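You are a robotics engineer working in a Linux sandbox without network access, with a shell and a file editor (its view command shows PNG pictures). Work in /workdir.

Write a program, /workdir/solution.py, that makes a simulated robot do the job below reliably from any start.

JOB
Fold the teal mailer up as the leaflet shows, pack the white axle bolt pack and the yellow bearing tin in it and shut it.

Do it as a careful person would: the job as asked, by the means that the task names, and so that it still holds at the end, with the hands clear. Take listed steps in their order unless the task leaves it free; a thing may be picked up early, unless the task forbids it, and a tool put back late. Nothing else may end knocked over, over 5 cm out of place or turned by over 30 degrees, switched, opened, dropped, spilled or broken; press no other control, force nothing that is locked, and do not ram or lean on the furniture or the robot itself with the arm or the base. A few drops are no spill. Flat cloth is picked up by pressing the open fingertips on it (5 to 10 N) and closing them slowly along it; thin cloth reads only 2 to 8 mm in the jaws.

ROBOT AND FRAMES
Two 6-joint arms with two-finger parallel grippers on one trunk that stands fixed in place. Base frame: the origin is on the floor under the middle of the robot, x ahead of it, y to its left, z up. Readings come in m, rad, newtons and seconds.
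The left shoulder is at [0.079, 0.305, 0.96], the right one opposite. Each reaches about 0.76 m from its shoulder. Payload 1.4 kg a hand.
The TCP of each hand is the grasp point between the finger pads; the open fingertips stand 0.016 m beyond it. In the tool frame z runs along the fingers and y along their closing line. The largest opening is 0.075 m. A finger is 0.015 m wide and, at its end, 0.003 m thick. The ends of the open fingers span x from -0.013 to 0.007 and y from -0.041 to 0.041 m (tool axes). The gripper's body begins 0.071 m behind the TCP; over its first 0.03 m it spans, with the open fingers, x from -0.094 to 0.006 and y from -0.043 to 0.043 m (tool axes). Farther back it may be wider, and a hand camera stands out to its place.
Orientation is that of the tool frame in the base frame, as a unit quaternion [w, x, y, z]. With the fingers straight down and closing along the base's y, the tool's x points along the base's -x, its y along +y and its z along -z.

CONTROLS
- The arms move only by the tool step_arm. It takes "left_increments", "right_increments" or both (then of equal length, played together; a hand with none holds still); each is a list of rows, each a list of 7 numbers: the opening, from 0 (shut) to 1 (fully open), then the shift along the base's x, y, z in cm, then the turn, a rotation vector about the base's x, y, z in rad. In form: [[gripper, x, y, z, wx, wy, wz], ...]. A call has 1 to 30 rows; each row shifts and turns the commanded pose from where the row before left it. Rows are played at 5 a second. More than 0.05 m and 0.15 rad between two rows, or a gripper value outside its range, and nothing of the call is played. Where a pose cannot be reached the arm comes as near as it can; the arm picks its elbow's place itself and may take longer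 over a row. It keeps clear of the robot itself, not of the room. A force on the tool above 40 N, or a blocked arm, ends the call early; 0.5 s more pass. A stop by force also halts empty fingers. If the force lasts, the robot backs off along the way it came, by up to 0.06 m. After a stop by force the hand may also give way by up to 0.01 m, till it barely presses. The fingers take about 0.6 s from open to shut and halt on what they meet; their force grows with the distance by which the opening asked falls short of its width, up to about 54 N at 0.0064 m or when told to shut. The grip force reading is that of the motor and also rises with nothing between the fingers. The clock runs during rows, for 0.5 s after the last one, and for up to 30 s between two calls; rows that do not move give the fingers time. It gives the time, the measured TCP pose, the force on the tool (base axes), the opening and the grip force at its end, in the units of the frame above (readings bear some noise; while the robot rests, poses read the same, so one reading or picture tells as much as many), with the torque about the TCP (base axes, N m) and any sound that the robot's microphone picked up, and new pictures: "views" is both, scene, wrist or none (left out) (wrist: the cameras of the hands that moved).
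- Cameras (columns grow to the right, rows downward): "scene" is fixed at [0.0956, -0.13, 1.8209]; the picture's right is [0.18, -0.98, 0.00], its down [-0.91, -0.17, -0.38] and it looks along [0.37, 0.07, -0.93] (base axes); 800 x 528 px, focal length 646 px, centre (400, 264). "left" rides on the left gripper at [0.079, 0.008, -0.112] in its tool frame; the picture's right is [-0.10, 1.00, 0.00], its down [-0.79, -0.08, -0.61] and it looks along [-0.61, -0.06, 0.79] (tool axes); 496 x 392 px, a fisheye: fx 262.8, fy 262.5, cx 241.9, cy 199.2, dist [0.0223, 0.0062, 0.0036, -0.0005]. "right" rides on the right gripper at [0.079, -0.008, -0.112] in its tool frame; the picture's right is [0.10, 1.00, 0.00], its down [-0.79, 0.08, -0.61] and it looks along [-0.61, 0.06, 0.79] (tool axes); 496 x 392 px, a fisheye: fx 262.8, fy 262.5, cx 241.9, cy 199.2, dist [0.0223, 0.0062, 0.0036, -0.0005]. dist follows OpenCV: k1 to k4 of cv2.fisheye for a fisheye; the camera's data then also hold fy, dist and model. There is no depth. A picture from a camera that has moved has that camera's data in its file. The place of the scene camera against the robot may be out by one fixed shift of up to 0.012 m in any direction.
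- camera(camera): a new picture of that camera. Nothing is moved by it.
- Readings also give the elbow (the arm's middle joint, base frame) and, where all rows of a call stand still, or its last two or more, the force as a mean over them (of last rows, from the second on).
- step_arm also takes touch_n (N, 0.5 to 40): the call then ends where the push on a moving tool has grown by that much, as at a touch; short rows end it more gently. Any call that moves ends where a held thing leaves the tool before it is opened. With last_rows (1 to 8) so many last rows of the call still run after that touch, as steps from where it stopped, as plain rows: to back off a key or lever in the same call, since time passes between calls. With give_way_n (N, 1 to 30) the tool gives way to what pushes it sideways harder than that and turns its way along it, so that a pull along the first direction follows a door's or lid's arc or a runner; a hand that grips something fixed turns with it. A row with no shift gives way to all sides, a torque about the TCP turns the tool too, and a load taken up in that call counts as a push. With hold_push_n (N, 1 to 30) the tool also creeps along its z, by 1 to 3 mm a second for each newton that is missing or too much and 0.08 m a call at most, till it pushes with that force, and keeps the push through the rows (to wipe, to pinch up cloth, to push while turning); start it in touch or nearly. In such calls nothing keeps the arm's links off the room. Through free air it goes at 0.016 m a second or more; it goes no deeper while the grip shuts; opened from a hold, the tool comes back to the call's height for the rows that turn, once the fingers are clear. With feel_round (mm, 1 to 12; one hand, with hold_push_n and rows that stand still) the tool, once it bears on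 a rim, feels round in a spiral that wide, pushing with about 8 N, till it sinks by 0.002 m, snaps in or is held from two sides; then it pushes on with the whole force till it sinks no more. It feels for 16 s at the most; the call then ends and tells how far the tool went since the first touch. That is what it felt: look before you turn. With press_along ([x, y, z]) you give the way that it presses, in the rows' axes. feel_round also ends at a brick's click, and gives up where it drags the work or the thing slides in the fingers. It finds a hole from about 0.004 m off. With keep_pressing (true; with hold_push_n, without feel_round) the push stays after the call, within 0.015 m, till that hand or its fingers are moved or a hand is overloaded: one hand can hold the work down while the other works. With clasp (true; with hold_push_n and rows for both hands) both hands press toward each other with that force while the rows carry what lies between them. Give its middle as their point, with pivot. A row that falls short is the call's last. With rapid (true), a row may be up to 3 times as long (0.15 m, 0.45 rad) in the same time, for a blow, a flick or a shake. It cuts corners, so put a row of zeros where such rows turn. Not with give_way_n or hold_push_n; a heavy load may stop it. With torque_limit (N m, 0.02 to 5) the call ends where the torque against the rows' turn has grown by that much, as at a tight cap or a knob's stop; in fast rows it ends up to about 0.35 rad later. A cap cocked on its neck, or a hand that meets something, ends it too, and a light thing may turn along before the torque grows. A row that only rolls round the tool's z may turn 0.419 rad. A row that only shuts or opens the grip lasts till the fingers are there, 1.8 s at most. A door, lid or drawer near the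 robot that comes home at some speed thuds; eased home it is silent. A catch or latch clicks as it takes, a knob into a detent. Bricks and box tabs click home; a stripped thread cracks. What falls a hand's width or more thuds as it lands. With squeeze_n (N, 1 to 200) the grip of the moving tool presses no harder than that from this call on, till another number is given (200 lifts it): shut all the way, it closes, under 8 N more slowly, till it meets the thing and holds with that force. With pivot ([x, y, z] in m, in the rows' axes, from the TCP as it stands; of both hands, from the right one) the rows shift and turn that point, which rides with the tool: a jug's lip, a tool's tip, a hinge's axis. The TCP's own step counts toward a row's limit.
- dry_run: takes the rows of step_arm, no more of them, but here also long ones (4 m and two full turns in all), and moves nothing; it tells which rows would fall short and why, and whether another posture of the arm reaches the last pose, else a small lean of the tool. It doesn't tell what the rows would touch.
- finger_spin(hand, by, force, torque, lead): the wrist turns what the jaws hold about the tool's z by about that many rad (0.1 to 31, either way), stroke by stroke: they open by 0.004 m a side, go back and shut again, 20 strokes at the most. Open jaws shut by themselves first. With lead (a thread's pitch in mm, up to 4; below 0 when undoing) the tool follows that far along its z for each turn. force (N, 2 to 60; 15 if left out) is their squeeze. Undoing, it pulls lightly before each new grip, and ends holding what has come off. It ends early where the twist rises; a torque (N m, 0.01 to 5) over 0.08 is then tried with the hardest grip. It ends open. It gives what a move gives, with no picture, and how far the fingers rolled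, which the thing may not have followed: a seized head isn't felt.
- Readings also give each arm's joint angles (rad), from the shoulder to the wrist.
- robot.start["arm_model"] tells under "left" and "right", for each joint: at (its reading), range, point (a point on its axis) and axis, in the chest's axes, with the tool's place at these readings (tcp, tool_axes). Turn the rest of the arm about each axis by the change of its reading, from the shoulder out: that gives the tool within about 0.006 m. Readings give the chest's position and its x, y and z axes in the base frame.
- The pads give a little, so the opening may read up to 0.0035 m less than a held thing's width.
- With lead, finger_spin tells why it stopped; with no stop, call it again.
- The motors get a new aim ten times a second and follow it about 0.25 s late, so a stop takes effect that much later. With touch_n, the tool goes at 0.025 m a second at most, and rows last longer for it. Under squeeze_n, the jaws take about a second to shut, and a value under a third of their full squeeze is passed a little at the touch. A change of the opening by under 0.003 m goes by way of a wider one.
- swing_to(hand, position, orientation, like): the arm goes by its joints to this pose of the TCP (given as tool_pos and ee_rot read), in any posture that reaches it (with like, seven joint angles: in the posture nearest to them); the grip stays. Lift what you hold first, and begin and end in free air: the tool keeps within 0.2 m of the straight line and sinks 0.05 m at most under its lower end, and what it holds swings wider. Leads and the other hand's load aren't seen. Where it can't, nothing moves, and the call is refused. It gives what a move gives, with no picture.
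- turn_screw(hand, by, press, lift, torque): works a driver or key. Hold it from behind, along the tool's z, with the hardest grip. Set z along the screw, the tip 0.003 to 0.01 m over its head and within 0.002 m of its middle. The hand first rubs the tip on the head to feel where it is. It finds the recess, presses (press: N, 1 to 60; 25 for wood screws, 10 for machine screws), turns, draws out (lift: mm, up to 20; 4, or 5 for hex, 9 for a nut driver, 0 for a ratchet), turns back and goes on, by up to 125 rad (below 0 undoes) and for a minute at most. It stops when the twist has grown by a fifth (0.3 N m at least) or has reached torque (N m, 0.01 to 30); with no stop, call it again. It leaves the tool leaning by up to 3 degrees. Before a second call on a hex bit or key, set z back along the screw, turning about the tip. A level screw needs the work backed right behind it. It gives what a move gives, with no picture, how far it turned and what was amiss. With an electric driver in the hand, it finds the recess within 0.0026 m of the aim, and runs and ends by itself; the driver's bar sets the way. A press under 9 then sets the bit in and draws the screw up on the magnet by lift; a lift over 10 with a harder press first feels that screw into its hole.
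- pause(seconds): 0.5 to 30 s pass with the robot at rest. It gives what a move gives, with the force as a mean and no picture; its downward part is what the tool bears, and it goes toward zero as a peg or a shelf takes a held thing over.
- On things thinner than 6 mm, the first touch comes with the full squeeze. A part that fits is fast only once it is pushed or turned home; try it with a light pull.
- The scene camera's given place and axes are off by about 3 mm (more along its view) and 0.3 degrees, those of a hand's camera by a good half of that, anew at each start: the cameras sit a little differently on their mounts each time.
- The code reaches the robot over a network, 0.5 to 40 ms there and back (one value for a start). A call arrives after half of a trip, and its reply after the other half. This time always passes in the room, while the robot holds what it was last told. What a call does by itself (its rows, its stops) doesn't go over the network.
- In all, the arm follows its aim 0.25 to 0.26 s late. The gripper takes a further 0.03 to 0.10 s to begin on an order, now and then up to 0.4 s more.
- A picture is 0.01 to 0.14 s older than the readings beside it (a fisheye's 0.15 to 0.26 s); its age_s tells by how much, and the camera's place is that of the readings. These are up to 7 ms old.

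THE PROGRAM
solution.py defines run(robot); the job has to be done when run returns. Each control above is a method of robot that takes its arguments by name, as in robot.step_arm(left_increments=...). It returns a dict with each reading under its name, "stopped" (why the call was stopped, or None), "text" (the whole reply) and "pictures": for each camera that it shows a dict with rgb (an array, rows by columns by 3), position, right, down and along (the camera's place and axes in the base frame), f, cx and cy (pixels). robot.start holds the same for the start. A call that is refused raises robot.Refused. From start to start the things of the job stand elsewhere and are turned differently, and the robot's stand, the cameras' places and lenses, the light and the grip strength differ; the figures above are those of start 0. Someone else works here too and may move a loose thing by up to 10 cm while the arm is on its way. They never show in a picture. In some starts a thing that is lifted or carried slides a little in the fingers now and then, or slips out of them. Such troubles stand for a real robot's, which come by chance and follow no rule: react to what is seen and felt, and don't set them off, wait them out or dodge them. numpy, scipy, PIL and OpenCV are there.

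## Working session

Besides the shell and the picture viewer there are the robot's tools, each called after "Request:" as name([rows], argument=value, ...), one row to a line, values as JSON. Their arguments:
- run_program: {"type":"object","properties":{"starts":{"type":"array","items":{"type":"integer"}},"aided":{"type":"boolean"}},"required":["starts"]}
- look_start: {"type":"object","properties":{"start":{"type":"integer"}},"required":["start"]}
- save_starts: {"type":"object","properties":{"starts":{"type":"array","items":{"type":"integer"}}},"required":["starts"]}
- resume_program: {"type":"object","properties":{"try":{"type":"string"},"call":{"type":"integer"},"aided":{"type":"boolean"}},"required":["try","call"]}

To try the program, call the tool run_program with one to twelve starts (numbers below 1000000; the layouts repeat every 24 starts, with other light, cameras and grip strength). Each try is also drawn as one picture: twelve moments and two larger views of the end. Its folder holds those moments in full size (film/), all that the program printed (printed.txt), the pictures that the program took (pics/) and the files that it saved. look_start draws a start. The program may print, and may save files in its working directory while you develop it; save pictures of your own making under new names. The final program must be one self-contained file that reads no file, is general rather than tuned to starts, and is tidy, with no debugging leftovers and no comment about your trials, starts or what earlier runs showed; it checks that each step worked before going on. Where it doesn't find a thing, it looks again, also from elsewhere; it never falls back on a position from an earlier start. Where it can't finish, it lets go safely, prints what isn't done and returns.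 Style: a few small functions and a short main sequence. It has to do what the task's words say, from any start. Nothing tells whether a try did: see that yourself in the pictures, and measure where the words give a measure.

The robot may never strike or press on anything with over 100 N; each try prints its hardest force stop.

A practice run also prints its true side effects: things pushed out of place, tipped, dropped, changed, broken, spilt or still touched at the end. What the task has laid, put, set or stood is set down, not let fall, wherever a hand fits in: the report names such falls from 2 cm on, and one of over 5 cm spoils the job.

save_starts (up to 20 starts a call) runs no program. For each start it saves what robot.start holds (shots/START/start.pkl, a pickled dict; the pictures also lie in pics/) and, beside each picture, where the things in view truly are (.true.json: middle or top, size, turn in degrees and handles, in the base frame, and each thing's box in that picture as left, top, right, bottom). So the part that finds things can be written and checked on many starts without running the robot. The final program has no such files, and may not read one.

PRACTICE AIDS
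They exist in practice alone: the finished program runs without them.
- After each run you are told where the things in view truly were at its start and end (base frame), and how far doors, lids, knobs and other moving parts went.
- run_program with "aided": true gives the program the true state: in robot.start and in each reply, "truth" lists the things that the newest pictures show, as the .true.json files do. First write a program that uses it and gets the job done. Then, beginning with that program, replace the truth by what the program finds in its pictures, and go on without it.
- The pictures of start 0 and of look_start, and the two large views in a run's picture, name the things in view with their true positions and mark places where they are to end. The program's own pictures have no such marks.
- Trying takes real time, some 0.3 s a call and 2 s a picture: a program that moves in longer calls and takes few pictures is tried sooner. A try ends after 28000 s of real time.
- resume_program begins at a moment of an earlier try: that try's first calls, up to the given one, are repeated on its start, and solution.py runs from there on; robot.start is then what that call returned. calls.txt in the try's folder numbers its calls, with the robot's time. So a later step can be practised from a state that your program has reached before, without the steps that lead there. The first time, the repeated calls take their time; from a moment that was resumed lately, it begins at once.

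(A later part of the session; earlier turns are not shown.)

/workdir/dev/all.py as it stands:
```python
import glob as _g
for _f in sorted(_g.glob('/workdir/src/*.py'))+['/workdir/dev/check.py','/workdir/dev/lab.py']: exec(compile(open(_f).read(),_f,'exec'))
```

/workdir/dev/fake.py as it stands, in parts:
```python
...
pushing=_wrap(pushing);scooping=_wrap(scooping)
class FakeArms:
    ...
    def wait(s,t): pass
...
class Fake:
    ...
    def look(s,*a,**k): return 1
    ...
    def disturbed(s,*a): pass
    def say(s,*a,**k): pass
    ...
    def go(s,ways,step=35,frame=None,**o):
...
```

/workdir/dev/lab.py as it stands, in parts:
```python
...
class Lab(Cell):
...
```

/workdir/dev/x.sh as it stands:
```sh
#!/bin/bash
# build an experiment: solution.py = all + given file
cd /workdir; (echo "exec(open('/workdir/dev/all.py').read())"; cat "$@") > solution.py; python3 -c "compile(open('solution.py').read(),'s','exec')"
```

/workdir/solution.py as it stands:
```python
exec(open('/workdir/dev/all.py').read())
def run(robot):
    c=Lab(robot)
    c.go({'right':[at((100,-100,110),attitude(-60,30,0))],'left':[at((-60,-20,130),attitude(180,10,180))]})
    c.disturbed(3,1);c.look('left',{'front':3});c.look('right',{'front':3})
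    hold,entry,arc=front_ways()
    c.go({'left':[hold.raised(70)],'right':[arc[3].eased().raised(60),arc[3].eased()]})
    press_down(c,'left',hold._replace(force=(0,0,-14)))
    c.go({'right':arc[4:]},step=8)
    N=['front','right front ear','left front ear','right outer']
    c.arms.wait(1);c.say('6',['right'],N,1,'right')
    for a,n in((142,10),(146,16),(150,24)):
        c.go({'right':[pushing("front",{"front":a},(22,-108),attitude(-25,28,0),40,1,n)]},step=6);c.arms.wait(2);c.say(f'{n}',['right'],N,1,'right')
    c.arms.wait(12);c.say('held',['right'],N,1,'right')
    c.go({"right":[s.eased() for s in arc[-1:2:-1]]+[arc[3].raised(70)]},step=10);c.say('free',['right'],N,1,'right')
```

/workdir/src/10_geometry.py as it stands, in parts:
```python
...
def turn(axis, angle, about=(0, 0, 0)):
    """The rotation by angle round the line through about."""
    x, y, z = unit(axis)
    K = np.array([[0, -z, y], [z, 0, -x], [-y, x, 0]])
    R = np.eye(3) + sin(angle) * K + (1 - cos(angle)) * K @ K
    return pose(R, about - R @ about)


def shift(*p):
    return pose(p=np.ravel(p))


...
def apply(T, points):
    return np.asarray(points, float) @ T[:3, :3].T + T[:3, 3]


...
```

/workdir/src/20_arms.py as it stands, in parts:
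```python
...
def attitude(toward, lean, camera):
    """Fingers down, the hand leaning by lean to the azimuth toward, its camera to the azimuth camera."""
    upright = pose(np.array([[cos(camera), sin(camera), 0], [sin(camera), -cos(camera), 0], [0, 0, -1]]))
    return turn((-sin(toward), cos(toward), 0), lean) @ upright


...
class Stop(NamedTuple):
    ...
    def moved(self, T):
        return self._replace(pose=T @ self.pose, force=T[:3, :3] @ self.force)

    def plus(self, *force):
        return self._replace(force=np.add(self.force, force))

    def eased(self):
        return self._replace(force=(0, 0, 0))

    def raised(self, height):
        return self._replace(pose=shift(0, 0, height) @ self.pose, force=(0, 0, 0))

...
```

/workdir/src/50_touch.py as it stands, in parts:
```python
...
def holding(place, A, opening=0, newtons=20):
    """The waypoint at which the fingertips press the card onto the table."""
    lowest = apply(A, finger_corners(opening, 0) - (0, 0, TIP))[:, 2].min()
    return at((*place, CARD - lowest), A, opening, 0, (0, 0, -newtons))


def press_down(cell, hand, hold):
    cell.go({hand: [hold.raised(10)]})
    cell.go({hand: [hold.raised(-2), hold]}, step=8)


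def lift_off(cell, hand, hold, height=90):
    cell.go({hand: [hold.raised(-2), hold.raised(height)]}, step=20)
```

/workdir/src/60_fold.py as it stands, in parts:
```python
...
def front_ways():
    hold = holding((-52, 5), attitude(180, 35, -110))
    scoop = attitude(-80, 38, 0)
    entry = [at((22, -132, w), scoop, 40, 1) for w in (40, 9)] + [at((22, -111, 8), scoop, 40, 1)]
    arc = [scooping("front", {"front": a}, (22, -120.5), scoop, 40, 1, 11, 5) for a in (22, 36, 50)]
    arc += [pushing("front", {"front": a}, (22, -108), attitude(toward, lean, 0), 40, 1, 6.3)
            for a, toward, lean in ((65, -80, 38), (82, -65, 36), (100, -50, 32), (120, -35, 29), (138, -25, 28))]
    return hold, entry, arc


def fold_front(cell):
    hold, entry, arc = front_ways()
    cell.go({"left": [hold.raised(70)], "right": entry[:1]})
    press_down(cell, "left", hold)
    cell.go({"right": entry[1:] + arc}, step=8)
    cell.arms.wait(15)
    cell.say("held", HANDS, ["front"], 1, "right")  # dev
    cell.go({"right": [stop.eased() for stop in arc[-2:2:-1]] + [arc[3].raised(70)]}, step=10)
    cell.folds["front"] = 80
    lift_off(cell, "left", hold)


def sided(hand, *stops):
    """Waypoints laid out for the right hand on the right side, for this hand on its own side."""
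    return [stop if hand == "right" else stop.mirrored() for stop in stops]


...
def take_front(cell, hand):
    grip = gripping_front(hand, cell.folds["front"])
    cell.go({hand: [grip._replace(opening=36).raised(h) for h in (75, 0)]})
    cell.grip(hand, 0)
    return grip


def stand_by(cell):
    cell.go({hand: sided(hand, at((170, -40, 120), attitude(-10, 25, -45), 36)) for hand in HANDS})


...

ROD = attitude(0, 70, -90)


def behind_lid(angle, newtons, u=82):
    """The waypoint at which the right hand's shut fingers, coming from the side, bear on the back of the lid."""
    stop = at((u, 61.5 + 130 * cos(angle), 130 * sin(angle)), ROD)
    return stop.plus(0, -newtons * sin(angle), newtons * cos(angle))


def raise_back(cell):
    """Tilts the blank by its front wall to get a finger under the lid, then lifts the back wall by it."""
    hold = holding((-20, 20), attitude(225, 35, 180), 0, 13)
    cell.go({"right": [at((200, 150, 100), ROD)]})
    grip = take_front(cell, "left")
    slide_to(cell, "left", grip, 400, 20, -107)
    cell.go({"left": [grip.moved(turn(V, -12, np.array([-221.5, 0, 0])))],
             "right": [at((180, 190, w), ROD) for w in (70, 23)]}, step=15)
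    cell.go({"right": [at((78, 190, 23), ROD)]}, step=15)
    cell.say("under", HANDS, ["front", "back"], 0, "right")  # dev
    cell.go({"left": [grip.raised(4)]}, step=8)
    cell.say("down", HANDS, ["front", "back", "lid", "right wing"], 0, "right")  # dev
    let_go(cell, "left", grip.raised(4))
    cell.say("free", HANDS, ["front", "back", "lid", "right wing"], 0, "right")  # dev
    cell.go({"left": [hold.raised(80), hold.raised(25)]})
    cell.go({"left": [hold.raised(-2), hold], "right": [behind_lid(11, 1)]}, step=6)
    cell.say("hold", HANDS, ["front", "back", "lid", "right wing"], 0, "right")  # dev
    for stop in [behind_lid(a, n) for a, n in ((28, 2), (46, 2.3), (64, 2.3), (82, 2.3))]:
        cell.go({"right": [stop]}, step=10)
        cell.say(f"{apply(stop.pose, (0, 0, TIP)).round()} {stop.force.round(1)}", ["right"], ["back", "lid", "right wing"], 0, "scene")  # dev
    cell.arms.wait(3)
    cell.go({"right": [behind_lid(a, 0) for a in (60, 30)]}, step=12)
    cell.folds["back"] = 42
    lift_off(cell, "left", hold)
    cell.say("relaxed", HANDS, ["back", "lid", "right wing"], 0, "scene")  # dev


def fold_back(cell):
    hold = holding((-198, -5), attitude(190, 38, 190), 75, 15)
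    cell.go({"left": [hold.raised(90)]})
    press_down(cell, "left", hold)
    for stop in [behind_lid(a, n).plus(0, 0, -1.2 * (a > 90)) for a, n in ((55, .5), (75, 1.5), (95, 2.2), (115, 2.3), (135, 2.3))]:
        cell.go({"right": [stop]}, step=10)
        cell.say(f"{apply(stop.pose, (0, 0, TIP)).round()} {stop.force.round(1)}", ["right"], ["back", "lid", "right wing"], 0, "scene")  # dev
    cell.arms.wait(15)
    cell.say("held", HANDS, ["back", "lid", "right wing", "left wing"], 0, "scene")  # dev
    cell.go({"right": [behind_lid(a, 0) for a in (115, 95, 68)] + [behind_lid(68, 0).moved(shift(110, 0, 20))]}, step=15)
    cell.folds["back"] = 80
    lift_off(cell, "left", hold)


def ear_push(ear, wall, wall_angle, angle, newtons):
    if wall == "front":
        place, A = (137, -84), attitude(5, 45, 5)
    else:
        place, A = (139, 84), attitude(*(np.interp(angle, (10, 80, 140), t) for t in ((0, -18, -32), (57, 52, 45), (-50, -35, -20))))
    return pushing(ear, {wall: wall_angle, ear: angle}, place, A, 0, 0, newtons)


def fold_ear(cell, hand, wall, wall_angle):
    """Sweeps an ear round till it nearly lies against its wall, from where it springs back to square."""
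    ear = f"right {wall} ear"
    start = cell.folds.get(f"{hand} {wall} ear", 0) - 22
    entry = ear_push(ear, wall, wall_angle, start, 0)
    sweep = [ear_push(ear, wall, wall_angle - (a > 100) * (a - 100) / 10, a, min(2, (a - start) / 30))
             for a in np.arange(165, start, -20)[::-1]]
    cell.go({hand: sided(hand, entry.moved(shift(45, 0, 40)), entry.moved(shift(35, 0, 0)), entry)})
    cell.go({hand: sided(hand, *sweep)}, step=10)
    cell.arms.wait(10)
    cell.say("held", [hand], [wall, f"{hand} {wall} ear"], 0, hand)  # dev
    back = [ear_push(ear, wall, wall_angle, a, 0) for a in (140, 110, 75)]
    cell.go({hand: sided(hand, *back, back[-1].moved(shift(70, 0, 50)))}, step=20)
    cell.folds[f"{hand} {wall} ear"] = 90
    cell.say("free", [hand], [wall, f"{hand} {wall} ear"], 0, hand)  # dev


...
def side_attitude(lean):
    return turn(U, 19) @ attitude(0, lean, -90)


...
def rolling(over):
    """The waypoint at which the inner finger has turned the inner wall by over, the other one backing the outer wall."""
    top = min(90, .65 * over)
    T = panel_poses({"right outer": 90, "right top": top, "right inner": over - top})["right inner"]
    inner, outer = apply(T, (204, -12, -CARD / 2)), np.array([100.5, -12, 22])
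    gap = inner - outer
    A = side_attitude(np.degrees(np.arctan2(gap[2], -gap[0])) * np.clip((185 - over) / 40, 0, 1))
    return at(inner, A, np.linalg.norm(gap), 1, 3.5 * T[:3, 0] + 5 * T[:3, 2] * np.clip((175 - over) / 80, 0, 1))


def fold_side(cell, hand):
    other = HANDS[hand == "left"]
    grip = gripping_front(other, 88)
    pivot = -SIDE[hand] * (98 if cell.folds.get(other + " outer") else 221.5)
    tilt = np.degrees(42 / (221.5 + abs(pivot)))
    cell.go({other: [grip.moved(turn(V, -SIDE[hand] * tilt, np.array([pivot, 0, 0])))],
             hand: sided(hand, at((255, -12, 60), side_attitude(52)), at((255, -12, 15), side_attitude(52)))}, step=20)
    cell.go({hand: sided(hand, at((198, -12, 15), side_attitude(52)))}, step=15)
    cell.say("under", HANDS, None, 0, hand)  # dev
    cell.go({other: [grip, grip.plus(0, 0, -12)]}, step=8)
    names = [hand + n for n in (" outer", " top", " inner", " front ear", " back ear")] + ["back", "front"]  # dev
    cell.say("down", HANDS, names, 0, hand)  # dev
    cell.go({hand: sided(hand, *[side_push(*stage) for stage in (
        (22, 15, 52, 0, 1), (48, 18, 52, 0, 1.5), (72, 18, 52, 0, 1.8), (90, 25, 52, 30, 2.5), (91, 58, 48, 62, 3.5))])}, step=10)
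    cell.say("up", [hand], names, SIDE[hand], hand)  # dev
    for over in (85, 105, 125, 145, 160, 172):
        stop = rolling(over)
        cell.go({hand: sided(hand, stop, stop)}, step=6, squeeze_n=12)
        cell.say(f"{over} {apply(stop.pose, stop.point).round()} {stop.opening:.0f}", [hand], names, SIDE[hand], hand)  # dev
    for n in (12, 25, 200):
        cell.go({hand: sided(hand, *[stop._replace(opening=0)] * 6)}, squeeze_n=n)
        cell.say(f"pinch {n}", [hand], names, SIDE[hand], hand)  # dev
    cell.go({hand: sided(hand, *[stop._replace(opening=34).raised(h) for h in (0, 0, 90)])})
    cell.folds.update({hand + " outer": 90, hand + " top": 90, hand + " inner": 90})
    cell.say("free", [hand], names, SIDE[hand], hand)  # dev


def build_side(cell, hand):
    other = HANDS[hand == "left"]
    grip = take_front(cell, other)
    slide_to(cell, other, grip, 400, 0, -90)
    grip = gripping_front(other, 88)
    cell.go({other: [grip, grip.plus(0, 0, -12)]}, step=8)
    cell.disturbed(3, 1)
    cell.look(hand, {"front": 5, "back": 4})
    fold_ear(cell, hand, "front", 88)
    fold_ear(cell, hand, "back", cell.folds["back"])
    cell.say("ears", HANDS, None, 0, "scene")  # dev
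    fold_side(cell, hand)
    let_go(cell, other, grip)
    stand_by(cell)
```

```bash
cd /workdir
python3 - <<'E'
s=open('src/60_fold.py').read()
s=s.replace('''    arc += [pushing("front", {"front": a}, (22, -108), attitude(toward, lean, 0), 40, 1, 6.3)
            for a, toward, lean in ((65, -80, 38), (82, -65, 36), (100, -50, 32), (120, -35, 29), (138, -25, 28))]''',
'''    arc += [pushing("front", {"front": a}, (22, -108), attitude(toward, lean, 0), 40, 1, newtons)
            for a, toward, lean, newtons in ((65, -80, 38, 6), (82, -65, 36, 6), (100, -50, 32, 6), (120, -35, 29, 6),
                                             (136, -25, 28, 7), (146, -25, 28, 12))]''')
s=s.replace('hold = holding((-52, 5), attitude(180, 35, -110))','hold = holding((-52, 5), attitude(180, 35, -110), 0, 16)').replace('cell.folds["front"] = 80','cell.folds["front"] = 88')
a=s.index("ROD = ");b=s.index("def raise_back")
s=s[:a]+'''ROD = attitude(0, 70, -90)


def behind_lid(angle, newtons, radius=130, A=ROD, u=82):
    """The waypoint at which the right hand's shut fingers, coming from the side, bear on the back of the lid."""
    stop = at((u, 61.5 + radius * cos(angle), radius * sin(angle)), A)
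    return stop.plus(0, -newtons * sin(angle), newtons * cos(angle))


'''+s[b:]
s=s.replace('''    cell.go({"right": [at((200, 150, 100), ROD)]})
    grip = take_front(cell, "left")''','''    grip = take_front(cell, "left")''')
a=s.index("def fold_back");b=s.index("def ear_push")
s=s[:a]+'''def fold_back(cell):
    hold = holding((-198, -5), attitude(190, 38, 190), 75, 16)
    cell.go({"left": [hold.raised(90)]})
    press_down(cell, "left", hold)
    arc = [behind_lid(a, n, r, attitude(0, lean, -90), 76).plus(0, 0, -1.5 * (80 < a < 130)) for a, n, r, lean in (
        (30, 0, 110, 70), (50, .5, 100, 70), (72, 2, 95, 68), (92, 3, 90, 65), (112, 3.4, 85, 60), (130, 4, 80, 55), (146, 8, 76, 52))]
    cell.go({"right": arc[:-2]}, step=10)
    for stop in arc[-2:]:
        cell.go({"right": [stop]}, step=10)
        cell.say(f"{apply(stop.pose, (0, 0, TIP)).round()} {stop.force.round(1)}", ["right"], ["back", "lid", "right wing", "right back ear", "front"], 0, "right")  # dev
    cell.arms.wait(15)
    cell.say("held", HANDS, ["back", "lid", "right wing", "left wing", "right back ear", "front"], 0, "scene")  # dev
    away = behind_lid(72, 0, 95)
    cell.go({"right": [stop.eased() for stop in arc[:2:-1]] + [away, away.moved(shift(110, 0, 20))]}, step=15)
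    cell.folds["back"] = 88
    lift_off(cell, "left", hold)


def nudge_back(cell, hand):
    """Pushes the back wall upright again; the crease's friction keeps it there."""
    A = attitude(-15, 60, -105)
    path = [behind_lid(a, n, 115, A, u) for a, n, u in ((85, 0, 185), (58, 0, 185), (58, 0, 82), (88, .8, 82),
                                                        (66, 0, 82), (66, 0, 185), (95, 0, 190))]
    cell.go({hand: sided(hand, *path)}, step=25)


'''+s[b:]
s=s.replace("np.arange(165, start, -20)","np.arange(152, start, -20)").replace("(a > 100) * (a - 100) / 10, a,","(wall == 'back') * max(0, a - 100) / 4, a,")
s=s.replace('''    cell.say("ears", HANDS''','''    nudge_back(cell, hand)
    cell.say("ears", HANDS''')
s=s.replace('''    for over in (85, 105, 125, 145, 160, 172):
        stop = rolling(over)
        cell.go({hand: sided(hand, stop, stop)}, step=6, squeeze_n=12)''','''    for over in (85, 105, 125, 145, 160, 172):
        stop = rolling(over)
        cell.go({hand: sided(hand, stop, stop)}, step=6)''').replace("for n in (12, 25, 200):","for n in (200,):")
s=s.replace('''cell.look(hand, {"front": 5, "back": 4})
''','''cell.folds["front"] = 88
    cell.look(hand, {"front": 2, "back": 4, hand + " front ear": 6, hand + " back ear": 6})
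''')
open('src/60_fold.py','w').write(s)
E
cat > dev/t.py <<'E'
exec(open('/workdir/dev/all.py').read());exec(open('/workdir/dev/fake.py').read())
c=Fake(410,0,-87,quiet=True,folds={'front':88,'left front ear':-18,'right front ear':-18})
stand_by(c);raise_back(c);fold_back(c);c.folds.update({'left back ear':-18,'right back ear':-18});stand_by(c)
build_side(c,'right')
E
python3 dev/t.py
cat > dev/e14.py <<'E'
def true(c): c.spy.camera(camera='scene');c.folds.update({k:v for k,v in c.spy.folds.items() if abs(v)>3})
def run(robot):
    c=Lab(robot)
    c.go({'right':[at((100,-100,110),attitude(-60,30,0))],'left':[at((-60,-20,130),attitude(180,10,180))]})
    c.disturbed(3,1);c.look('left',{'front':3});c.look('right',{'front':3})
    hold,entry,arc=front_ways()
    c.go({'left':[hold.raised(70)],'right':[arc[3].eased().raised(60),arc[3].eased()]})
    press_down(c,'left',hold)
    c.go({'right':arc[4:]},step=8)
    N=['front','right front ear','left front ear']
    c.arms.wait(15);c.say('held',['right'],N,1,'right')
    c.go({"right":[s.eased() for s in arc[-1:2:-1]]+[arc[3].raised(70)]},step=10);lift_off(c,'left',hold)
    stand_by(c);true(c);c.disturbed(3,1);c.look('left',{'front':3});c.look('right',{'front':3});c.say('front',[],N)
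    raise_back(c)
    c.disturbed(5,2);c.look('left',{'back':8,'lid':3})
    fold_back(c)
    stand_by(c);true(c);c.disturbed(5,2);c.look('right',{'back':5,'lid':5});c.look('left',{'back':3,'lid':3});c.say('back',[])
    build_side(c,'right')
    true(c);c.disturbed(5,2);c.look('right',{'back':5,'front':5});c.look('left',{'back':3,'front':3});c.say('end',[])
E
dev/x.sh dev/e14.py
```

```text
slide_to:78 (3) [l front -1 @0f-1]
raise_back:98 (5) [r table 7 @1body]
raise_back:100 (6) [r table 7 @0body]
raise_back:107 (15) [l front 0 @0body]
raise_back:115 (23) [l front 0 @0body]
fold_back:125 (32) [r right wing -1 @1f-3]
slide_to:78 (46) [l front -1 @0f-1] [l left front ear 5 @0f-2]
fold_ear:160 (51) [r right front ear 0 @2f-2]
fold_ear:160 (68) [r right back ear 1 @2f+2]
fold_ear:161 (78) [r right wing -0 @5f-4] [hands 25 @9]
fold_ear:165 (82) [r lid 5 @0body] [r right wing -1 @1body]
nudge_back:142 (89) [r right wing -1 @3f-3]
fold_side:198 (91) [l front -1 @0f-2]
fold_side:205 (99) [r right wing 1 @4body]
fold_side:210 (101) [r right wing -1 @0body] [r right inner -1 @0f+1]
fold_side:210 (103) [r right wing -1 @0body] [r right inner -1 @0f+2]
fold_side:210 (105) [r right wing 2 @0f-4] [r right inner -1 @0f+3]
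fold_side:210 (107) [r right back ear 8 @0f-1] [r right wing 6 @0f-4] [r right inner -1 @0f+3]
fold_side:210 (109) [r right back ear 6 @0f-1] [r right top 3 @0f-2] [r right inner -1 @0f+3]
fold_side:210 (111) [r right front ear 3 @0f-2] [r right back ear 6 @0f-1] [r right top 2 @0f-2] [r right inner -1 @0f+3]
fold_side:213 (117) [r right front ear -1 @0f-2] [r right back ear 4 @0f-1] [r right top -1 @0f-2] [r right inner -1 @0f+2]
```

```bash
cd /workdir; python3 - <<'E'
s=open('src/60_fold.py').read()
s=s.replace("holding((-20, 20), attitude(225, 35, 180), 0, 13)","holding((-20, 22), attitude(228, 28, 180), 0, 13)")
s=s.replace("turn(U, 19) @","turn(U, 24) @").replace(", -12)",", -22)").replace(", -12, ",", -22, ").replace("turn(V, -22, np","turn(V, -12, np").replace("grip.plus(0, 0, -22)","grip.plus(0, 0, -12)")
open('src/60_fold.py','w').write(s)
E
grep -n "\-22\|\-12" src/60_fold.py | cut -c1-150; python3 dev/t.py
```

```text
30:    arc = [scooping("front", {"front": a}, (22, -120.5), scoop, 40, 1, 11, 5) for a in (22, 36, 50)]
98:    cell.go({"left": [grip.moved(turn(V, -12, np.array([-221.5, 0, 0])))],
180:    return pushing("right inner", side_folds(outer, over), (reach, -22), side_attitude(lean), opening, 1, newtons)
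187:    inner, outer = apply(T, (204, -22, -CARD / 2)), np.array([100.5, -22, 22])
199:             hand: sided(hand, at((255, -22, 60), side_attitude(52)), at((255, -22, 15), side_attitude(52)))}, step=20)
200:    cell.go({hand: sided(hand, at((198, -22, 15), side_attitude(52)))}, step=15)
202:    cell.go({other: [grip, grip.plus(0, 0, -12)]}, step=8)
225:    cell.go({other: [grip, grip.plus(0, 0, -12)]}, step=8)
slide_to:78 (3) [l front -1 @0f-1]
raise_back:98 (5) [r table 7 @1body]
raise_back:100 (6) [r table 7 @0body]
fold_back:125 (32) [r right wing -1 @1f-3]
slide_to:78 (46) [l front -1 @0f-1] [l left front ear 5 @0f-2]
fold_ear:160 (51) [r right front ear 0 @2f-2]
fold_ear:160 (68) [r right back ear 1 @2f+2]
fold_ear:161 (78) [r right wing -0 @5f-4] [hands 25 @9]
fold_ear:165 (82) [r lid 5 @0body] [r right wing -1 @1body]
nudge_back:142 (89) [r right wing -1 @3f-3]
fold_side:198 (91) [l front -1 @0f-2]
fold_side:210 (101) [r right inner -1 @0f+1]
fold_side:210 (103) [r right inner -1 @0f+2]
fold_side:210 (105) [r right inner -1 @0f+2]
fold_side:210 (107) [r right top 8 @0f-2] [r right inner -1 @0f+3]
fold_side:210 (109) [r right top 3 @0f-2] [r right inner -1 @0f+4]
fold_side:210 (111) [r right front ear 3 @0f-2] [r right top 2 @0f-3] [r right inner -1 @0f+3]
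fold_side:213 (117) [r right front ear -1 @0f-2] [r right top -1 @0f-3] [r right inner -1 @0f-3]
fold_side:215 (120) [r right inner -1 @2f+2]grep: warning: stray \ before -
```

Request:
resume_program(try="029_start4", call=66, aided=true)

```text
start 4: the program ran to its end; ended at 283 s after 114 calls; force stops 0; side effects: none; picture: runs/038_start4/film.png
truly, at the start (base frame, m): teal mailer middle [0.408, -0.007, 0.741], turned -87.0 degrees; white axle bolt pack middle [0.44, -0.298, 0.751], turned -17.0 degrees; teal mailer inside top [0.412, -0.006, 0.743], turned -87.0 degrees; yellow bearing tin middle [0.468, 0.393, 0.75], turned 156.0 degrees; teal mailer right front ear middle [0.325, -0.133, 0.741], turned to -0.0 degrees (shut 90.0, open 0.0); teal mailer left inner wall middle [0.398, 0.186, 0.741], turned to 0.0 degrees (shut 90.0, open 0.0); teal mailer front wall middle [0.318, -0.011, 0.741], turned to 0.0 degrees (shut 90.0, open 0.0); teal mailer left wall top middle [0.4, 0.154, 0.741], turned to 0.0 degrees (shut 90.0, open 0.0); teal mailer left front ear middle [0.313, 0.111, 0.741], turned to -0.0 degrees (shut 90.0, open 0.0); teal mailer left outer wall middle [0.402, 0.121, 0.741], turned to 0.0 degrees (shut 90.0, open 0.0); teal mailer right outer wall middle [0.415, -0.134, 0.741], turned to 0.0 degrees (shut 90.0, open 0.0); teal mailer right wall top middle [0.417, -0.167, 0.741], turned to 0.0 degrees (shut 90.0, open 0.0); teal mailer right inner wall middle [0.418, -0.199, 0.741], turned to 0.0 degrees (shut 90.0, open 0.0); teal mailer left back ear middle [0.492, 0.12, 0.741], turned to 0.0 degrees (shut 90.0, open 0.0); teal mailer right back ear middle [0.504, -0.124, 0.741], turned to 0.0 degrees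 (shut 90.0, open 0.0); teal mailer back wall middle [0.499, -0.002, 0.741], turned to -0.0 degrees (shut 90.0, open 0.0)
truly, at the end (base frame, m): teal mailer middle [0.399, 0.008, 0.741], turned -90.0 degrees; white axle bolt pack middle [0.44, -0.298, 0.751], turned -17.0 degrees; teal mailer inside top [0.403, 0.008, 0.743], turned -90.0 degrees; yellow bearing tin middle [0.468, 0.393, 0.75], turned 156.0 degrees; teal mailer right inner wall middle [0.398, -0.101, 0.811], turned to 35.5 degrees (shut 90.0, open 0.0); teal mailer right wall top middle [0.398, -0.126, 0.791], turned to 57.6 degrees (shut 90.0, open 0.0); teal mailer left front ear middle [0.329, 0.13, 0.769], turned to -18.1 degrees (shut 90.0, open 0.0); teal mailer right front ear middle [0.363, -0.087, 0.77], turned to 89.3 degrees (shut 90.0, open 0.0); teal mailer right outer wall middle [0.398, -0.109, 0.765], turned to 51.5 degrees (shut 90.0, open 0.0); teal mailer left inner wall middle [0.401, 0.201, 0.744], turned to 0.4 degrees (shut 90.0, open 0.0); teal mailer left wall top middle [0.4, 0.169, 0.742], turned to 0.9 degrees (shut 90.0, open 0.0); teal mailer left outer wall middle [0.4, 0.136, 0.742], turned to 0.8 degrees (shut 90.0, open 0.0); teal mailer right lid wing middle [0.48, -0.086, 0.861], turned to 72.0 degrees (shut 90.0, open 0.0); teal mailer left lid wing middle [0.501, 0.116, 0.855], turned to 0.7 degrees (shut 90.0, open 0.0); teal mailer left back ear middle [0.477, 0.129, 0.766], turned to -13.0 degrees (shut 90.0, open 0.0); teal mailer right back ear middle [0.475, -0.114, 0.766], turned to -13.3 degrees (shut 90.0, open 0.0)
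truly, parts that move: teal mailer right front ear turns from 90 (shut) to 0 (open) degrees: -0 at the start, -36.2 to 160.8 on the way, 89.3 at the end; teal mailer left inner wall turns from 90 (shut) to 0 (open) degrees: 0 at the start, 0 to 0.8 on the way, 0.4 at the end; teal mailer front wall turns from 90 (shut) to 0 (open) degrees: 0 at the start, 0 to 148.8 on the way, 88.4 at the end; teal mailer left wall top turns from 90 (shut) to 0 (open) degrees: 0 at the start, -0.3 to 1.1 on the way, 0.9 at the end; teal mailer left front ear turns from 90 (shut) to 0 (open) degrees: -0 at the start, -36.2 to -0 on the way, -18.1 at the end; teal mailer left outer wall turns from 90 (shut) to 0 (open) degrees: 0 at the start, 0 to 5.9 on the way, 0.8 at the end; teal mailer right outer wall turns from 90 (shut) to 0 (open) degrees: 0 at the start, 0 to 90.6 on the way, 51.5 at the end; teal mailer right wall top turns from 90 (shut) to 0 (open) degrees: 0 at the start, 0 to 99.9 on the way, 57.6 at the end
-14(-14?)
#141 t220 held: r[59,-44,21] w0.0g40 F[0,-2,0] D[-0.1,-0.8,1.4] box(-2,-3,1) front=88 rfe=161
#143 t223 free: r[181,-28,70] w0.0g40 F[0,0,1] D[0.0,2.2,0.5] box(-2,-3,1) front=88 rfe=96
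#147 t242 held: r[66,39,8] w0.0g40 F[-2,1,-7] D[-1.4,-0.1,-4.8] box(-3,-2,1) back=85 rbe=-14
#149 t245 free: r[178,18,23] w0.0g40 F[0,-3,3] D[1.7,0.1,2.4] box(-2,-2,1) back=70 rbe=-14
#151 t251 ears: l[-44,-63,29] w2.2g52 F[1,2,-18] D[2.7,1.8,-16.8] r[189,51,110] w0.0g40 F[0,-3,2] D[0.6,0.0,1.4] box(-2,-2,1) rfe=96 front=88 lfe=-18 lbe=-14 rbe=-14 back=89 lid~3 rw=72
#154 t255 under: l[-49,-60,39] w2.2g52 F[-2,-2,-1] D[-0.8,-1.5,0.4] r[200,-22,10] w0.0g40 F[-3,-2,0] D[-0.6,-0.8,4.2] box(-4,-2,-0,t7,z14) rfe=96 front=88 lfe=-19 lo=6 lbe=-13 rbe=-14 back=88 lid~2 rw~72
#156 t258 down: l[-48,-63,29] w2.2g52 F[4,3,-17] D[3.9,1.8,-17.7] r[200,-22,10] w0.0g40 F[-1,-1,1] D[-0.3,-0.9,3.9] box(-6,-2,-0) ro=10 rt=6 ri=5 rfe=96 rbe=-14 back=88 front=88
#158 t263 up: r[57,-27,91] w62.4g1 F[0,2,-4] D[-0.6,1.4,-2.3] box(-6,-2,-0,t2,z2) ro=91 rt=42 ri=14 rfe=96 rbe=-24 back=67 front=90
#160 t264 85 [ 53. -22.  70.] 67: r[47,-27,67] w67.4g0 F[-1,1,-4] D[-0.5,0.3,-2.3] box(-6,-2,-0,t2,z2) ro=91 rt=76 ri=12 rfe=97 rbe=-23 back=66 front=90
#162 t266 105 [ 53. -22.  54.] 58: r[51,-26,47] w57.4g1 F[-1,-1,-3] D[-0.4,-0.3,-0.5] box(-6,-2,-0,t2,z2) ro=91 rt=100 ri=14 rfe=96 rbe=-21 back=65 front=90
#164 t268 125 [ 58. -22.  40.] 46: r[53,-24,35] w46.5g1 F[0,0,-2] D[0.5,-0.2,-0.9] box(-6,-2,-0,t2,z2) ro=91 rt=100 ri=30 rfe=96 rbe=-20 back=65 front=90
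#166 t271 145 [ 67. -22.  29.] 34: r[62,-22,25] w34.3g1 F[-1,1,-3] D[0.2,0.2,-1.6] box(-6,-2,-0,t2,z2) ro=90 rt=100 ri=48 rfe=94 rbe=-20 back=64 front=90
#168 t272 160 [ 76. -22.  24.] 24: r[70,-21,23] w25.1g5 F[-2,1,-3] D[-0.6,1.1,-3.7] box(-6,-2,-0,t2,z2) ro=90 rt=99 ri=59 rfe=93 rbe=-20 back=64 front=90
#170 t274 172 [ 84. -22.  21.] 16: r[74,-21,23] w22.0g49 F[-5,0,-6] D[-1.8,1.0,-5.2] box(-6,-2,-0,t1,z2) ro=89 rt=96 ri=66 rfe=90 rbe=-19 back=64 front=90
#172 t276 pinch 200: r[74,-21,23] w21.7g46 F[-3,1,-6] D[-1.9,1.0,-5.3] box(-6,-2,-0,t1,z2) ro=89 rt=94 ri=68 rfe=90 rbe=-19 back=64 front=90
#174 t277 free: r[73,-23,107] w33.6g0 F[-1,1,2] D[0.5,0.5,1.8] box(-6,-2,-0) ro=52 rt=58 ri=36 rfe=89 rbe=-14 back=69 front=88
  look11 r 0.89 moved(-4,2,0.3) back:70(70?) front:89(88?)
  look12 l 0.70 moved(-0,-0,0.4) back:69(70?) front:89(88?)
#180 t282 end: box(-2,-4,-0) rfe=89 front~88 lfe=-18 ro=52 rt=58 ri=36 lbe=-13 rbe=-13 back~70 lid~2 rw=72
```

```bash
cd /workdir; head -c 4200 runs/038_start4/printed.txt | cut -c1-200
```

```text
resumed 66
  look1 l 0.93 moved(1,-1,0.1) front:80(80)
  look2 r 0.92 moved(0,1,0.1) front:81(80)
#76 t105 held: r[18,-11,35] w40.2g1 F[-1,6,-9] D[-0.9,6.9,-10.3] box(-5,-4,0) front=149 rfe=-36 lfe=-36
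  look3 l 0.87 moved(-2,-0,0.5) front:89(89)
  look4 r 0.84 moved(0,-0,-0.2) front:89(89)
#83 t116 front: box(-4,-3,-0) front=89 rfe=-18 lfe=-18
  look5 l 0.90 moved(0,-2,0.5) front:89(88)
#91 t128 under: l[-59,-64,63] w2.3g52 F[0,0,1] D[0.3,-0.5,1.0] r[82,190,23] w0.2g40 F[-2,5,-2] D[-2.8,1.5,-0.9] box(-9,-7,-0,t11,z38) front=87 back=0
#93 t130 down: l[-50,-62,38] w2.3g52 F[2,-2,0] D[3.7,2.7,-5.5] r[82,190,23] w0.2g40 F[-1,1,-1] D[-2.6,1.3,-0.7] box(-9,-4,2,t11,z17) front=99 back=1 lid=0 rw=3
#95 t132 free: l[-48,-65,103] w36.5g0 F[0,0,1] D[1.4,1.0,-0.6] r[82,190,23] w0.2g40 F[-1,2,0] D[-2.0,0.6,-0.3] box(-10,-4,2,t11,z13) front=88 back=1 lid=0 rw=2
#98 t137 hold: l[-23,22,3] w0.0g37 F[1,4,-19] D[2.9,6.4,-21.1] r[83,189,21] w0.2g40 F[0,-2,3] D[-0.1,-0.6,2.3] box(-12,-2,2) front=88 back=13 lid=6 rw=16
#100 t139 [ 82. 176.  61.] [ 0.  -0.9  1.8]: r[86,176,51] w0.2g40 F[0,-4,4] D[-1.3,-0.7,3.8] box(-12,-2,2) back=19 lid=7 rw=31
#102 t140 [ 82. 152.  94.] [ 0.  -1.7  1.6]: r[88,152,82] w0.2g40 F[-2,-5,2] D[-2.7,-0.9,3.6] box(-12,-2,2) back=40 lid=7 rw=26
#104 t142 [ 82. 118. 117.] [ 0.  -2.1  1. ]: r[86,119,108] w0.2g40 F[1,-6,4] D[-1.3,-2.4,3.3] box(-12,-2,3) back=62 lid=7 rw=19
#106 t144 [ 82.  80. 129.] [ 0.  -2.3  0.3]: r[84,77,125] w0.2g40 F[-1,-3,0] D[-1.4,-1.5,1.5] box(-12,-2,3) back=84 lid=7 rw=17
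#110 t152 relaxed: l[-23,19,94] w0.0g37 F[-1,-1,2] D[1.8,3.1,-1.8] r[81,172,64] w0.2g40 F[0,2,-1] D[-1.8,2.9,-1.2] box(-12,-2,2) back=40 lid=1 rw=13
  look6 l 0.63 moved(-6,2,2.4) back:42(40) lid:0(1)
#118 t165 [76. 10. 61.] [ 0.  -3.1 -2.6]: r[77,8,57] w0.2g40 F[0,-6,0] D[-1.4,-2.6,-1.3] box(-6,-3,0) back=137 lid=6 rw=13 rbe=-2 front~88
#120 t166 [76. -2. 42.] [ 0.  -4.5 -6.6]: r[76,1,46] w0.2g40 F[-5,-3,-9] D[-5.5,-3.6,-11.1] box(-6,-3,0) back=142 lid=16 rw=13 rbe=-10 front~88
#122 t182 held: l[-202,-8,3] w74.9g0 F[0,2,-18] D[1.1,2.2,-18.9] r[76,-3,41] w0.2g40 F[-4,-4,-8] D[-4.0,-2.9,-9.6] box(-6,-3,-1) back=148 lid=9 rw=10 lw=1 rbe=-30 front~88
  look7 r 0.35 moved(0,0,0.0) back:146(148?) lid:2(4?)
  look8 l 0.33 moved(0,0,0.0) back:148(148?) lid:3(4?)
#129 t192 back: box(-6,-3,-1) rfe=-18 front~86 lfe=-18 lbe=-14 rbe=-14 back~148 lid~4 rw=10
  look9 l 0.19 moved(0,0,0.0) front:86(85)
  look10 r 0.51 moved(-2,1,-0.6) front:88(88) back:148(87) right front ear:-16(-18) right back ear:-14(-14?)
#141 t220 held: r[59,-44,21] w0.0g40 F[0,-2,0] D[-0.1,-0.8,1.4] box(-2,-3,1) front=88 rfe=161
#143 t223 free: r[181,-28,70] w0.0g40 F[0,0,1] D[0.0,2.2,0.5] box(-2,-3,1) front=88 rfe=96
#147 t242 held: r[66,39,8] w0.0g40 F[-2,1,-7] D[-1.4,-0.1,-4.8] box(-3,-2,1) back=85 rbe=-14
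#149 t245 free: r[178,18,23] w0.0g40 F[0,-3,3] D[1.7,0.1,2.4] box(-2,-2,1) back=70 rbe=-14
#151 t251 ears: l[-44,-63,29] w2.2g52 F[1,2,-18] D[2.7,1.8,-16.8] r[189,51,110] w0.0g40 F[0,-3,2] D[0.6,0.0,1.4] box(-2,-2,1) rfe=96 front=88 lfe=-18 lbe=-14 rbe=-14 back=89 lid~3 rw=72
#154 t255 under: l[-49,-60,39] w2.2g52 F[-2,-2,-1] D[-0.8,-1.5,0.4] r[200,-22,10] w0.0g40 F[-3,-2,0] D[-0.6,-0.8,4.2] box(-4,-2,-0,t7,z14) rfe=96 front=88 lfe=-19 lo=6 lbe=-13 rbe=-14 back=88 lid~2 rw
#156 t258 down: l[-48,-63,29] w2.2g52 F[4,3,-17] D[3.9,1.8,-17.7] r[200,-22,10] w0.0g40 F[-1,-1,1] D[-0.3,-0.9,3.9] box(-6,-2,-0) ro=10 rt=6 ri=5 rfe=96 rbe=-14 back=88 front=88
#158 t263 up: r[57,-27,91] w62.4g1 F[0,2,-4] D[-0.6,1.4,-2.3] box(-6,-2,-0,t2,z2) ro=91 rt=42 ri=14 rfe=96 rbe=-24 back=67 front=90
#160 t264 85 [ 53. -22.  70.] 67: r[47,-27,67] w67.4g0 F[-1,1,-4] D[-0.5,0.3,-2.3] box(-6,-2,-0,t2,z2) ro=91 rt=76 ri=12 rfe=97 rbe=-23 back=66 front=90
#162 t266 105 [ 53. -22.  54.] 58: r[51,-26,47] w57.4g1 F[-1,-1,-3] D[-0.4,-0.3,-0.5] box(-6,-2,-0,t2,z2) ro=91 rt=100 ri=14 rfe=96 rbe=-21 back=65 front=90
#164 t268 125 [ 58. -22.  40.] 46: r[53,-24,35] w46.5g1 F[0,0,-2] D[0.5,-0.2,-0.9] box(-6,-2,-0,t2,z2) ro=91 rt=100 ri=30 rfe=96 rbe=-20 back=65 front=90
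#166 t271 145 [ 67. -22.  29.] 34: r[62,-22,25] w34.3g1 F[-1,1,-3] D[0.2,0.2,-1.6] box(-6,-2,-0,t2,z2) ro=90 rt=100 ri=48 rfe=94 rb
```

```bash
cd /workdir
python3 - <<'E'
s=open('src/60_fold.py').read()
s=s.replace("top = min(90, .65 * over)","top = min(60, .5 * over)").replace("3.5 * T[:3, 0] + 5 * T[:3, 2] * np.clip((175 - over) / 80, 0, 1)","(1 * T[:3, 0] + 4.5 * T[:3, 2]) * np.clip((175 - over) / 80, 0, 1)")
s=s.replace("for n in (200,):","for n in (15, 200):")
s=s.replace('''    cell.go({hand: sided(hand, *[stop._replace(opening=34)''','''    for lean in (-8, -16):
        cell.go({hand: sided(hand, *[at((95, -22, 22), side_attitude(lean), 0, 0, (0, 0, -5))] * 2)}, step=8)
        cell.say(f"tilt {lean}", [hand], names, SIDE[hand], hand)  # dev
    stop = at((95, -22, 22), side_attitude(0))
    cell.go({hand: sided(hand, *[stop._replace(opening=34)''')
open('src/60_fold.py','w').write(s)
E
cat > dev/e15.py <<'E'
def run(robot):
    c=Lab(robot)
    c.folds={'front':88,'back':87,'left front ear':-18,'right front ear':-18,'left back ear':-14,'right back ear':-14,'right wing':10,'lid':3}
    c.disturbed(3,1);c.look('right',{'back':5,'lid':5});c.look('left',{'back':3,'lid':3})
    build_side(c,'right')
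    c.disturbed(5,2);c.look('right',{'back':5,'front':5});c.look('left',{'back':3,'front':3});c.say('end',[],cam='scene')
E
dev/x.sh dev/e15.py
```

```text
(no output)
```

Request:
resume_program(try="038_start4", call=129, aided=true)

```text
start 4: the program crashed; ended at 193 s after 0 calls; force stops 0; side effects: none; picture: runs/039_start4/film.png
truly, at the start (base frame, m): teal mailer middle [0.408, -0.007, 0.741], turned -87.0 degrees; white axle bolt pack middle [0.44, -0.298, 0.751], turned -17.0 degrees; teal mailer inside top [0.412, -0.006, 0.743], turned -87.0 degrees; yellow bearing tin middle [0.468, 0.393, 0.75], turned 156.0 degrees; teal mailer right front ear middle [0.325, -0.133, 0.741], turned to -0.0 degrees (shut 90.0, open 0.0); teal mailer left inner wall middle [0.398, 0.186, 0.741], turned to 0.0 degrees (shut 90.0, open 0.0); teal mailer front wall middle [0.318, -0.011, 0.741], turned to 0.0 degrees (shut 90.0, open 0.0); teal mailer left wall top middle [0.4, 0.154, 0.741], turned to 0.0 degrees (shut 90.0, open 0.0); teal mailer left front ear middle [0.313, 0.111, 0.741], turned to -0.0 degrees (shut 90.0, open 0.0); teal mailer left outer wall middle [0.402, 0.121, 0.741], turned to 0.0 degrees (shut 90.0, open 0.0); teal mailer right outer wall middle [0.415, -0.134, 0.741], turned to 0.0 degrees (shut 90.0, open 0.0); teal mailer right wall top middle [0.417, -0.167, 0.741], turned to 0.0 degrees (shut 90.0, open 0.0); teal mailer right inner wall middle [0.418, -0.199, 0.741], turned to 0.0 degrees (shut 90.0, open 0.0); teal mailer left back ear middle [0.492, 0.12, 0.741], turned to 0.0 degrees (shut 90.0, open 0.0); teal mailer right back ear middle [0.504, -0.124, 0.741], turned to 0.0 degrees (shut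 90.0, open 0.0); teal mailer back wall middle [0.499, -0.002, 0.741], turned to -0.0 degrees (shut 90.0, open 0.0)
truly, at the end (base frame, m): teal mailer middle [0.397, 0.042, 0.742], turned -104.0 degrees; white axle bolt pack middle [0.44, -0.298, 0.751], turned -17.0 degrees; teal mailer inside top [0.401, 0.042, 0.743], turned -104.0 degrees; yellow bearing tin middle [0.468, 0.393, 0.75], turned 156.0 degrees; teal mailer left lid wing middle [0.484, 0.133, 0.862], turned to 1.0 degrees (shut 90.0, open 0.0); teal mailer left front ear middle [0.356, 0.177, 0.769], turned to -17.7 degrees (shut 90.0, open 0.0); teal mailer right lid wing middle [0.429, -0.077, 0.862], turned to 10.4 degrees (shut 90.0, open 0.0); teal mailer right front ear middle [0.299, -0.058, 0.769], turned to -17.7 degrees (shut 90.0, open 0.0); teal mailer left wall top middle [0.436, 0.199, 0.742], turned to -0.3 degrees (shut 90.0, open 0.0); teal mailer right inner wall middle [0.351, -0.145, 0.742], turned to -0.0 degrees (shut 90.0, open 0.0); teal mailer left inner wall middle [0.443, 0.23, 0.742], turned to 0.3 degrees (shut 90.0, open 0.0); teal mailer right wall top middle [0.359, -0.114, 0.741], turned to 0.0 degrees (shut 90.0, open 0.0); teal mailer left outer wall middle [0.428, 0.167, 0.742], turned to -0.0 degrees (shut 90.0, open 0.0); teal mailer right outer wall middle [0.367, -0.082, 0.741], turned to 0.0 degrees (shut 90.0, open 0.0); teal mailer left back ear middle [0.493, 0.144, 0.77], turned to -14.3 degrees (shut 90.0, open 0.0); teal mailer right back ear middle [0.435, -0.092, 0.77], turned to -14.3 degrees (shut 90.0, open 0.0)
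truly, parts that move: teal mailer right front ear turns from 90 (shut) to 0 (open) degrees: -0 at the start, -36.2 to -0 on the way, -17.7 at the end; teal mailer left inner wall turns from 90 (shut) to 0 (open) degrees: 0 at the start, 0 to 0.9 on the way, 0.3 at the end; teal mailer front wall turns from 90 (shut) to 0 (open) degrees: 0 at the start, 0 to 148.8 on the way, 88.4 at the end; teal mailer left wall top turns from 90 (shut) to 0 (open) degrees: 0 at the start, -0.3 to 1.1 on the way, -0.3 at the end; teal mailer left front ear turns from 90 (shut) to 0 (open) degrees: -0 at the start, -36.2 to -0 on the way, -17.7 at the end; teal mailer left outer wall turns from 90 (shut) to 0 (open) degrees: 0 at the start, 0 to 3 on the way, -0 at the end; teal mailer right outer wall turns from 90 (shut) to 0 (open) degrees: 0 at the start, 0 to 0.3 on the way, 0 at the end; teal mailer right wall top turns from 90 (shut) to 0 (open) degrees: 0 at the start, 0 to 0 on the way, 0 at the end
Traceback (most recent call last):
  File "solution.py", line 3, in run
    c=Lab(robot)
  File "/workdir/dev/lab.py", line 46, in __init__
    if best[0]>1.2: raise SystemError(f'NO STATE {k} {best[:2]}')
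                    ^^^^^^^^^^^^^^^^^^^^^^^^^^^^^^^^^^^^^^^^^^^^^
SystemError: NO STATE (193.5, (np.float64(0.318), np.float64(-0.139), np.float64(0.867)), (np.float64(0.402), np.float64(0.21), np.float64(0.873))) (np.float64(2.000000000000001), '/workdir/runs/038_start4/states.pkl')
```

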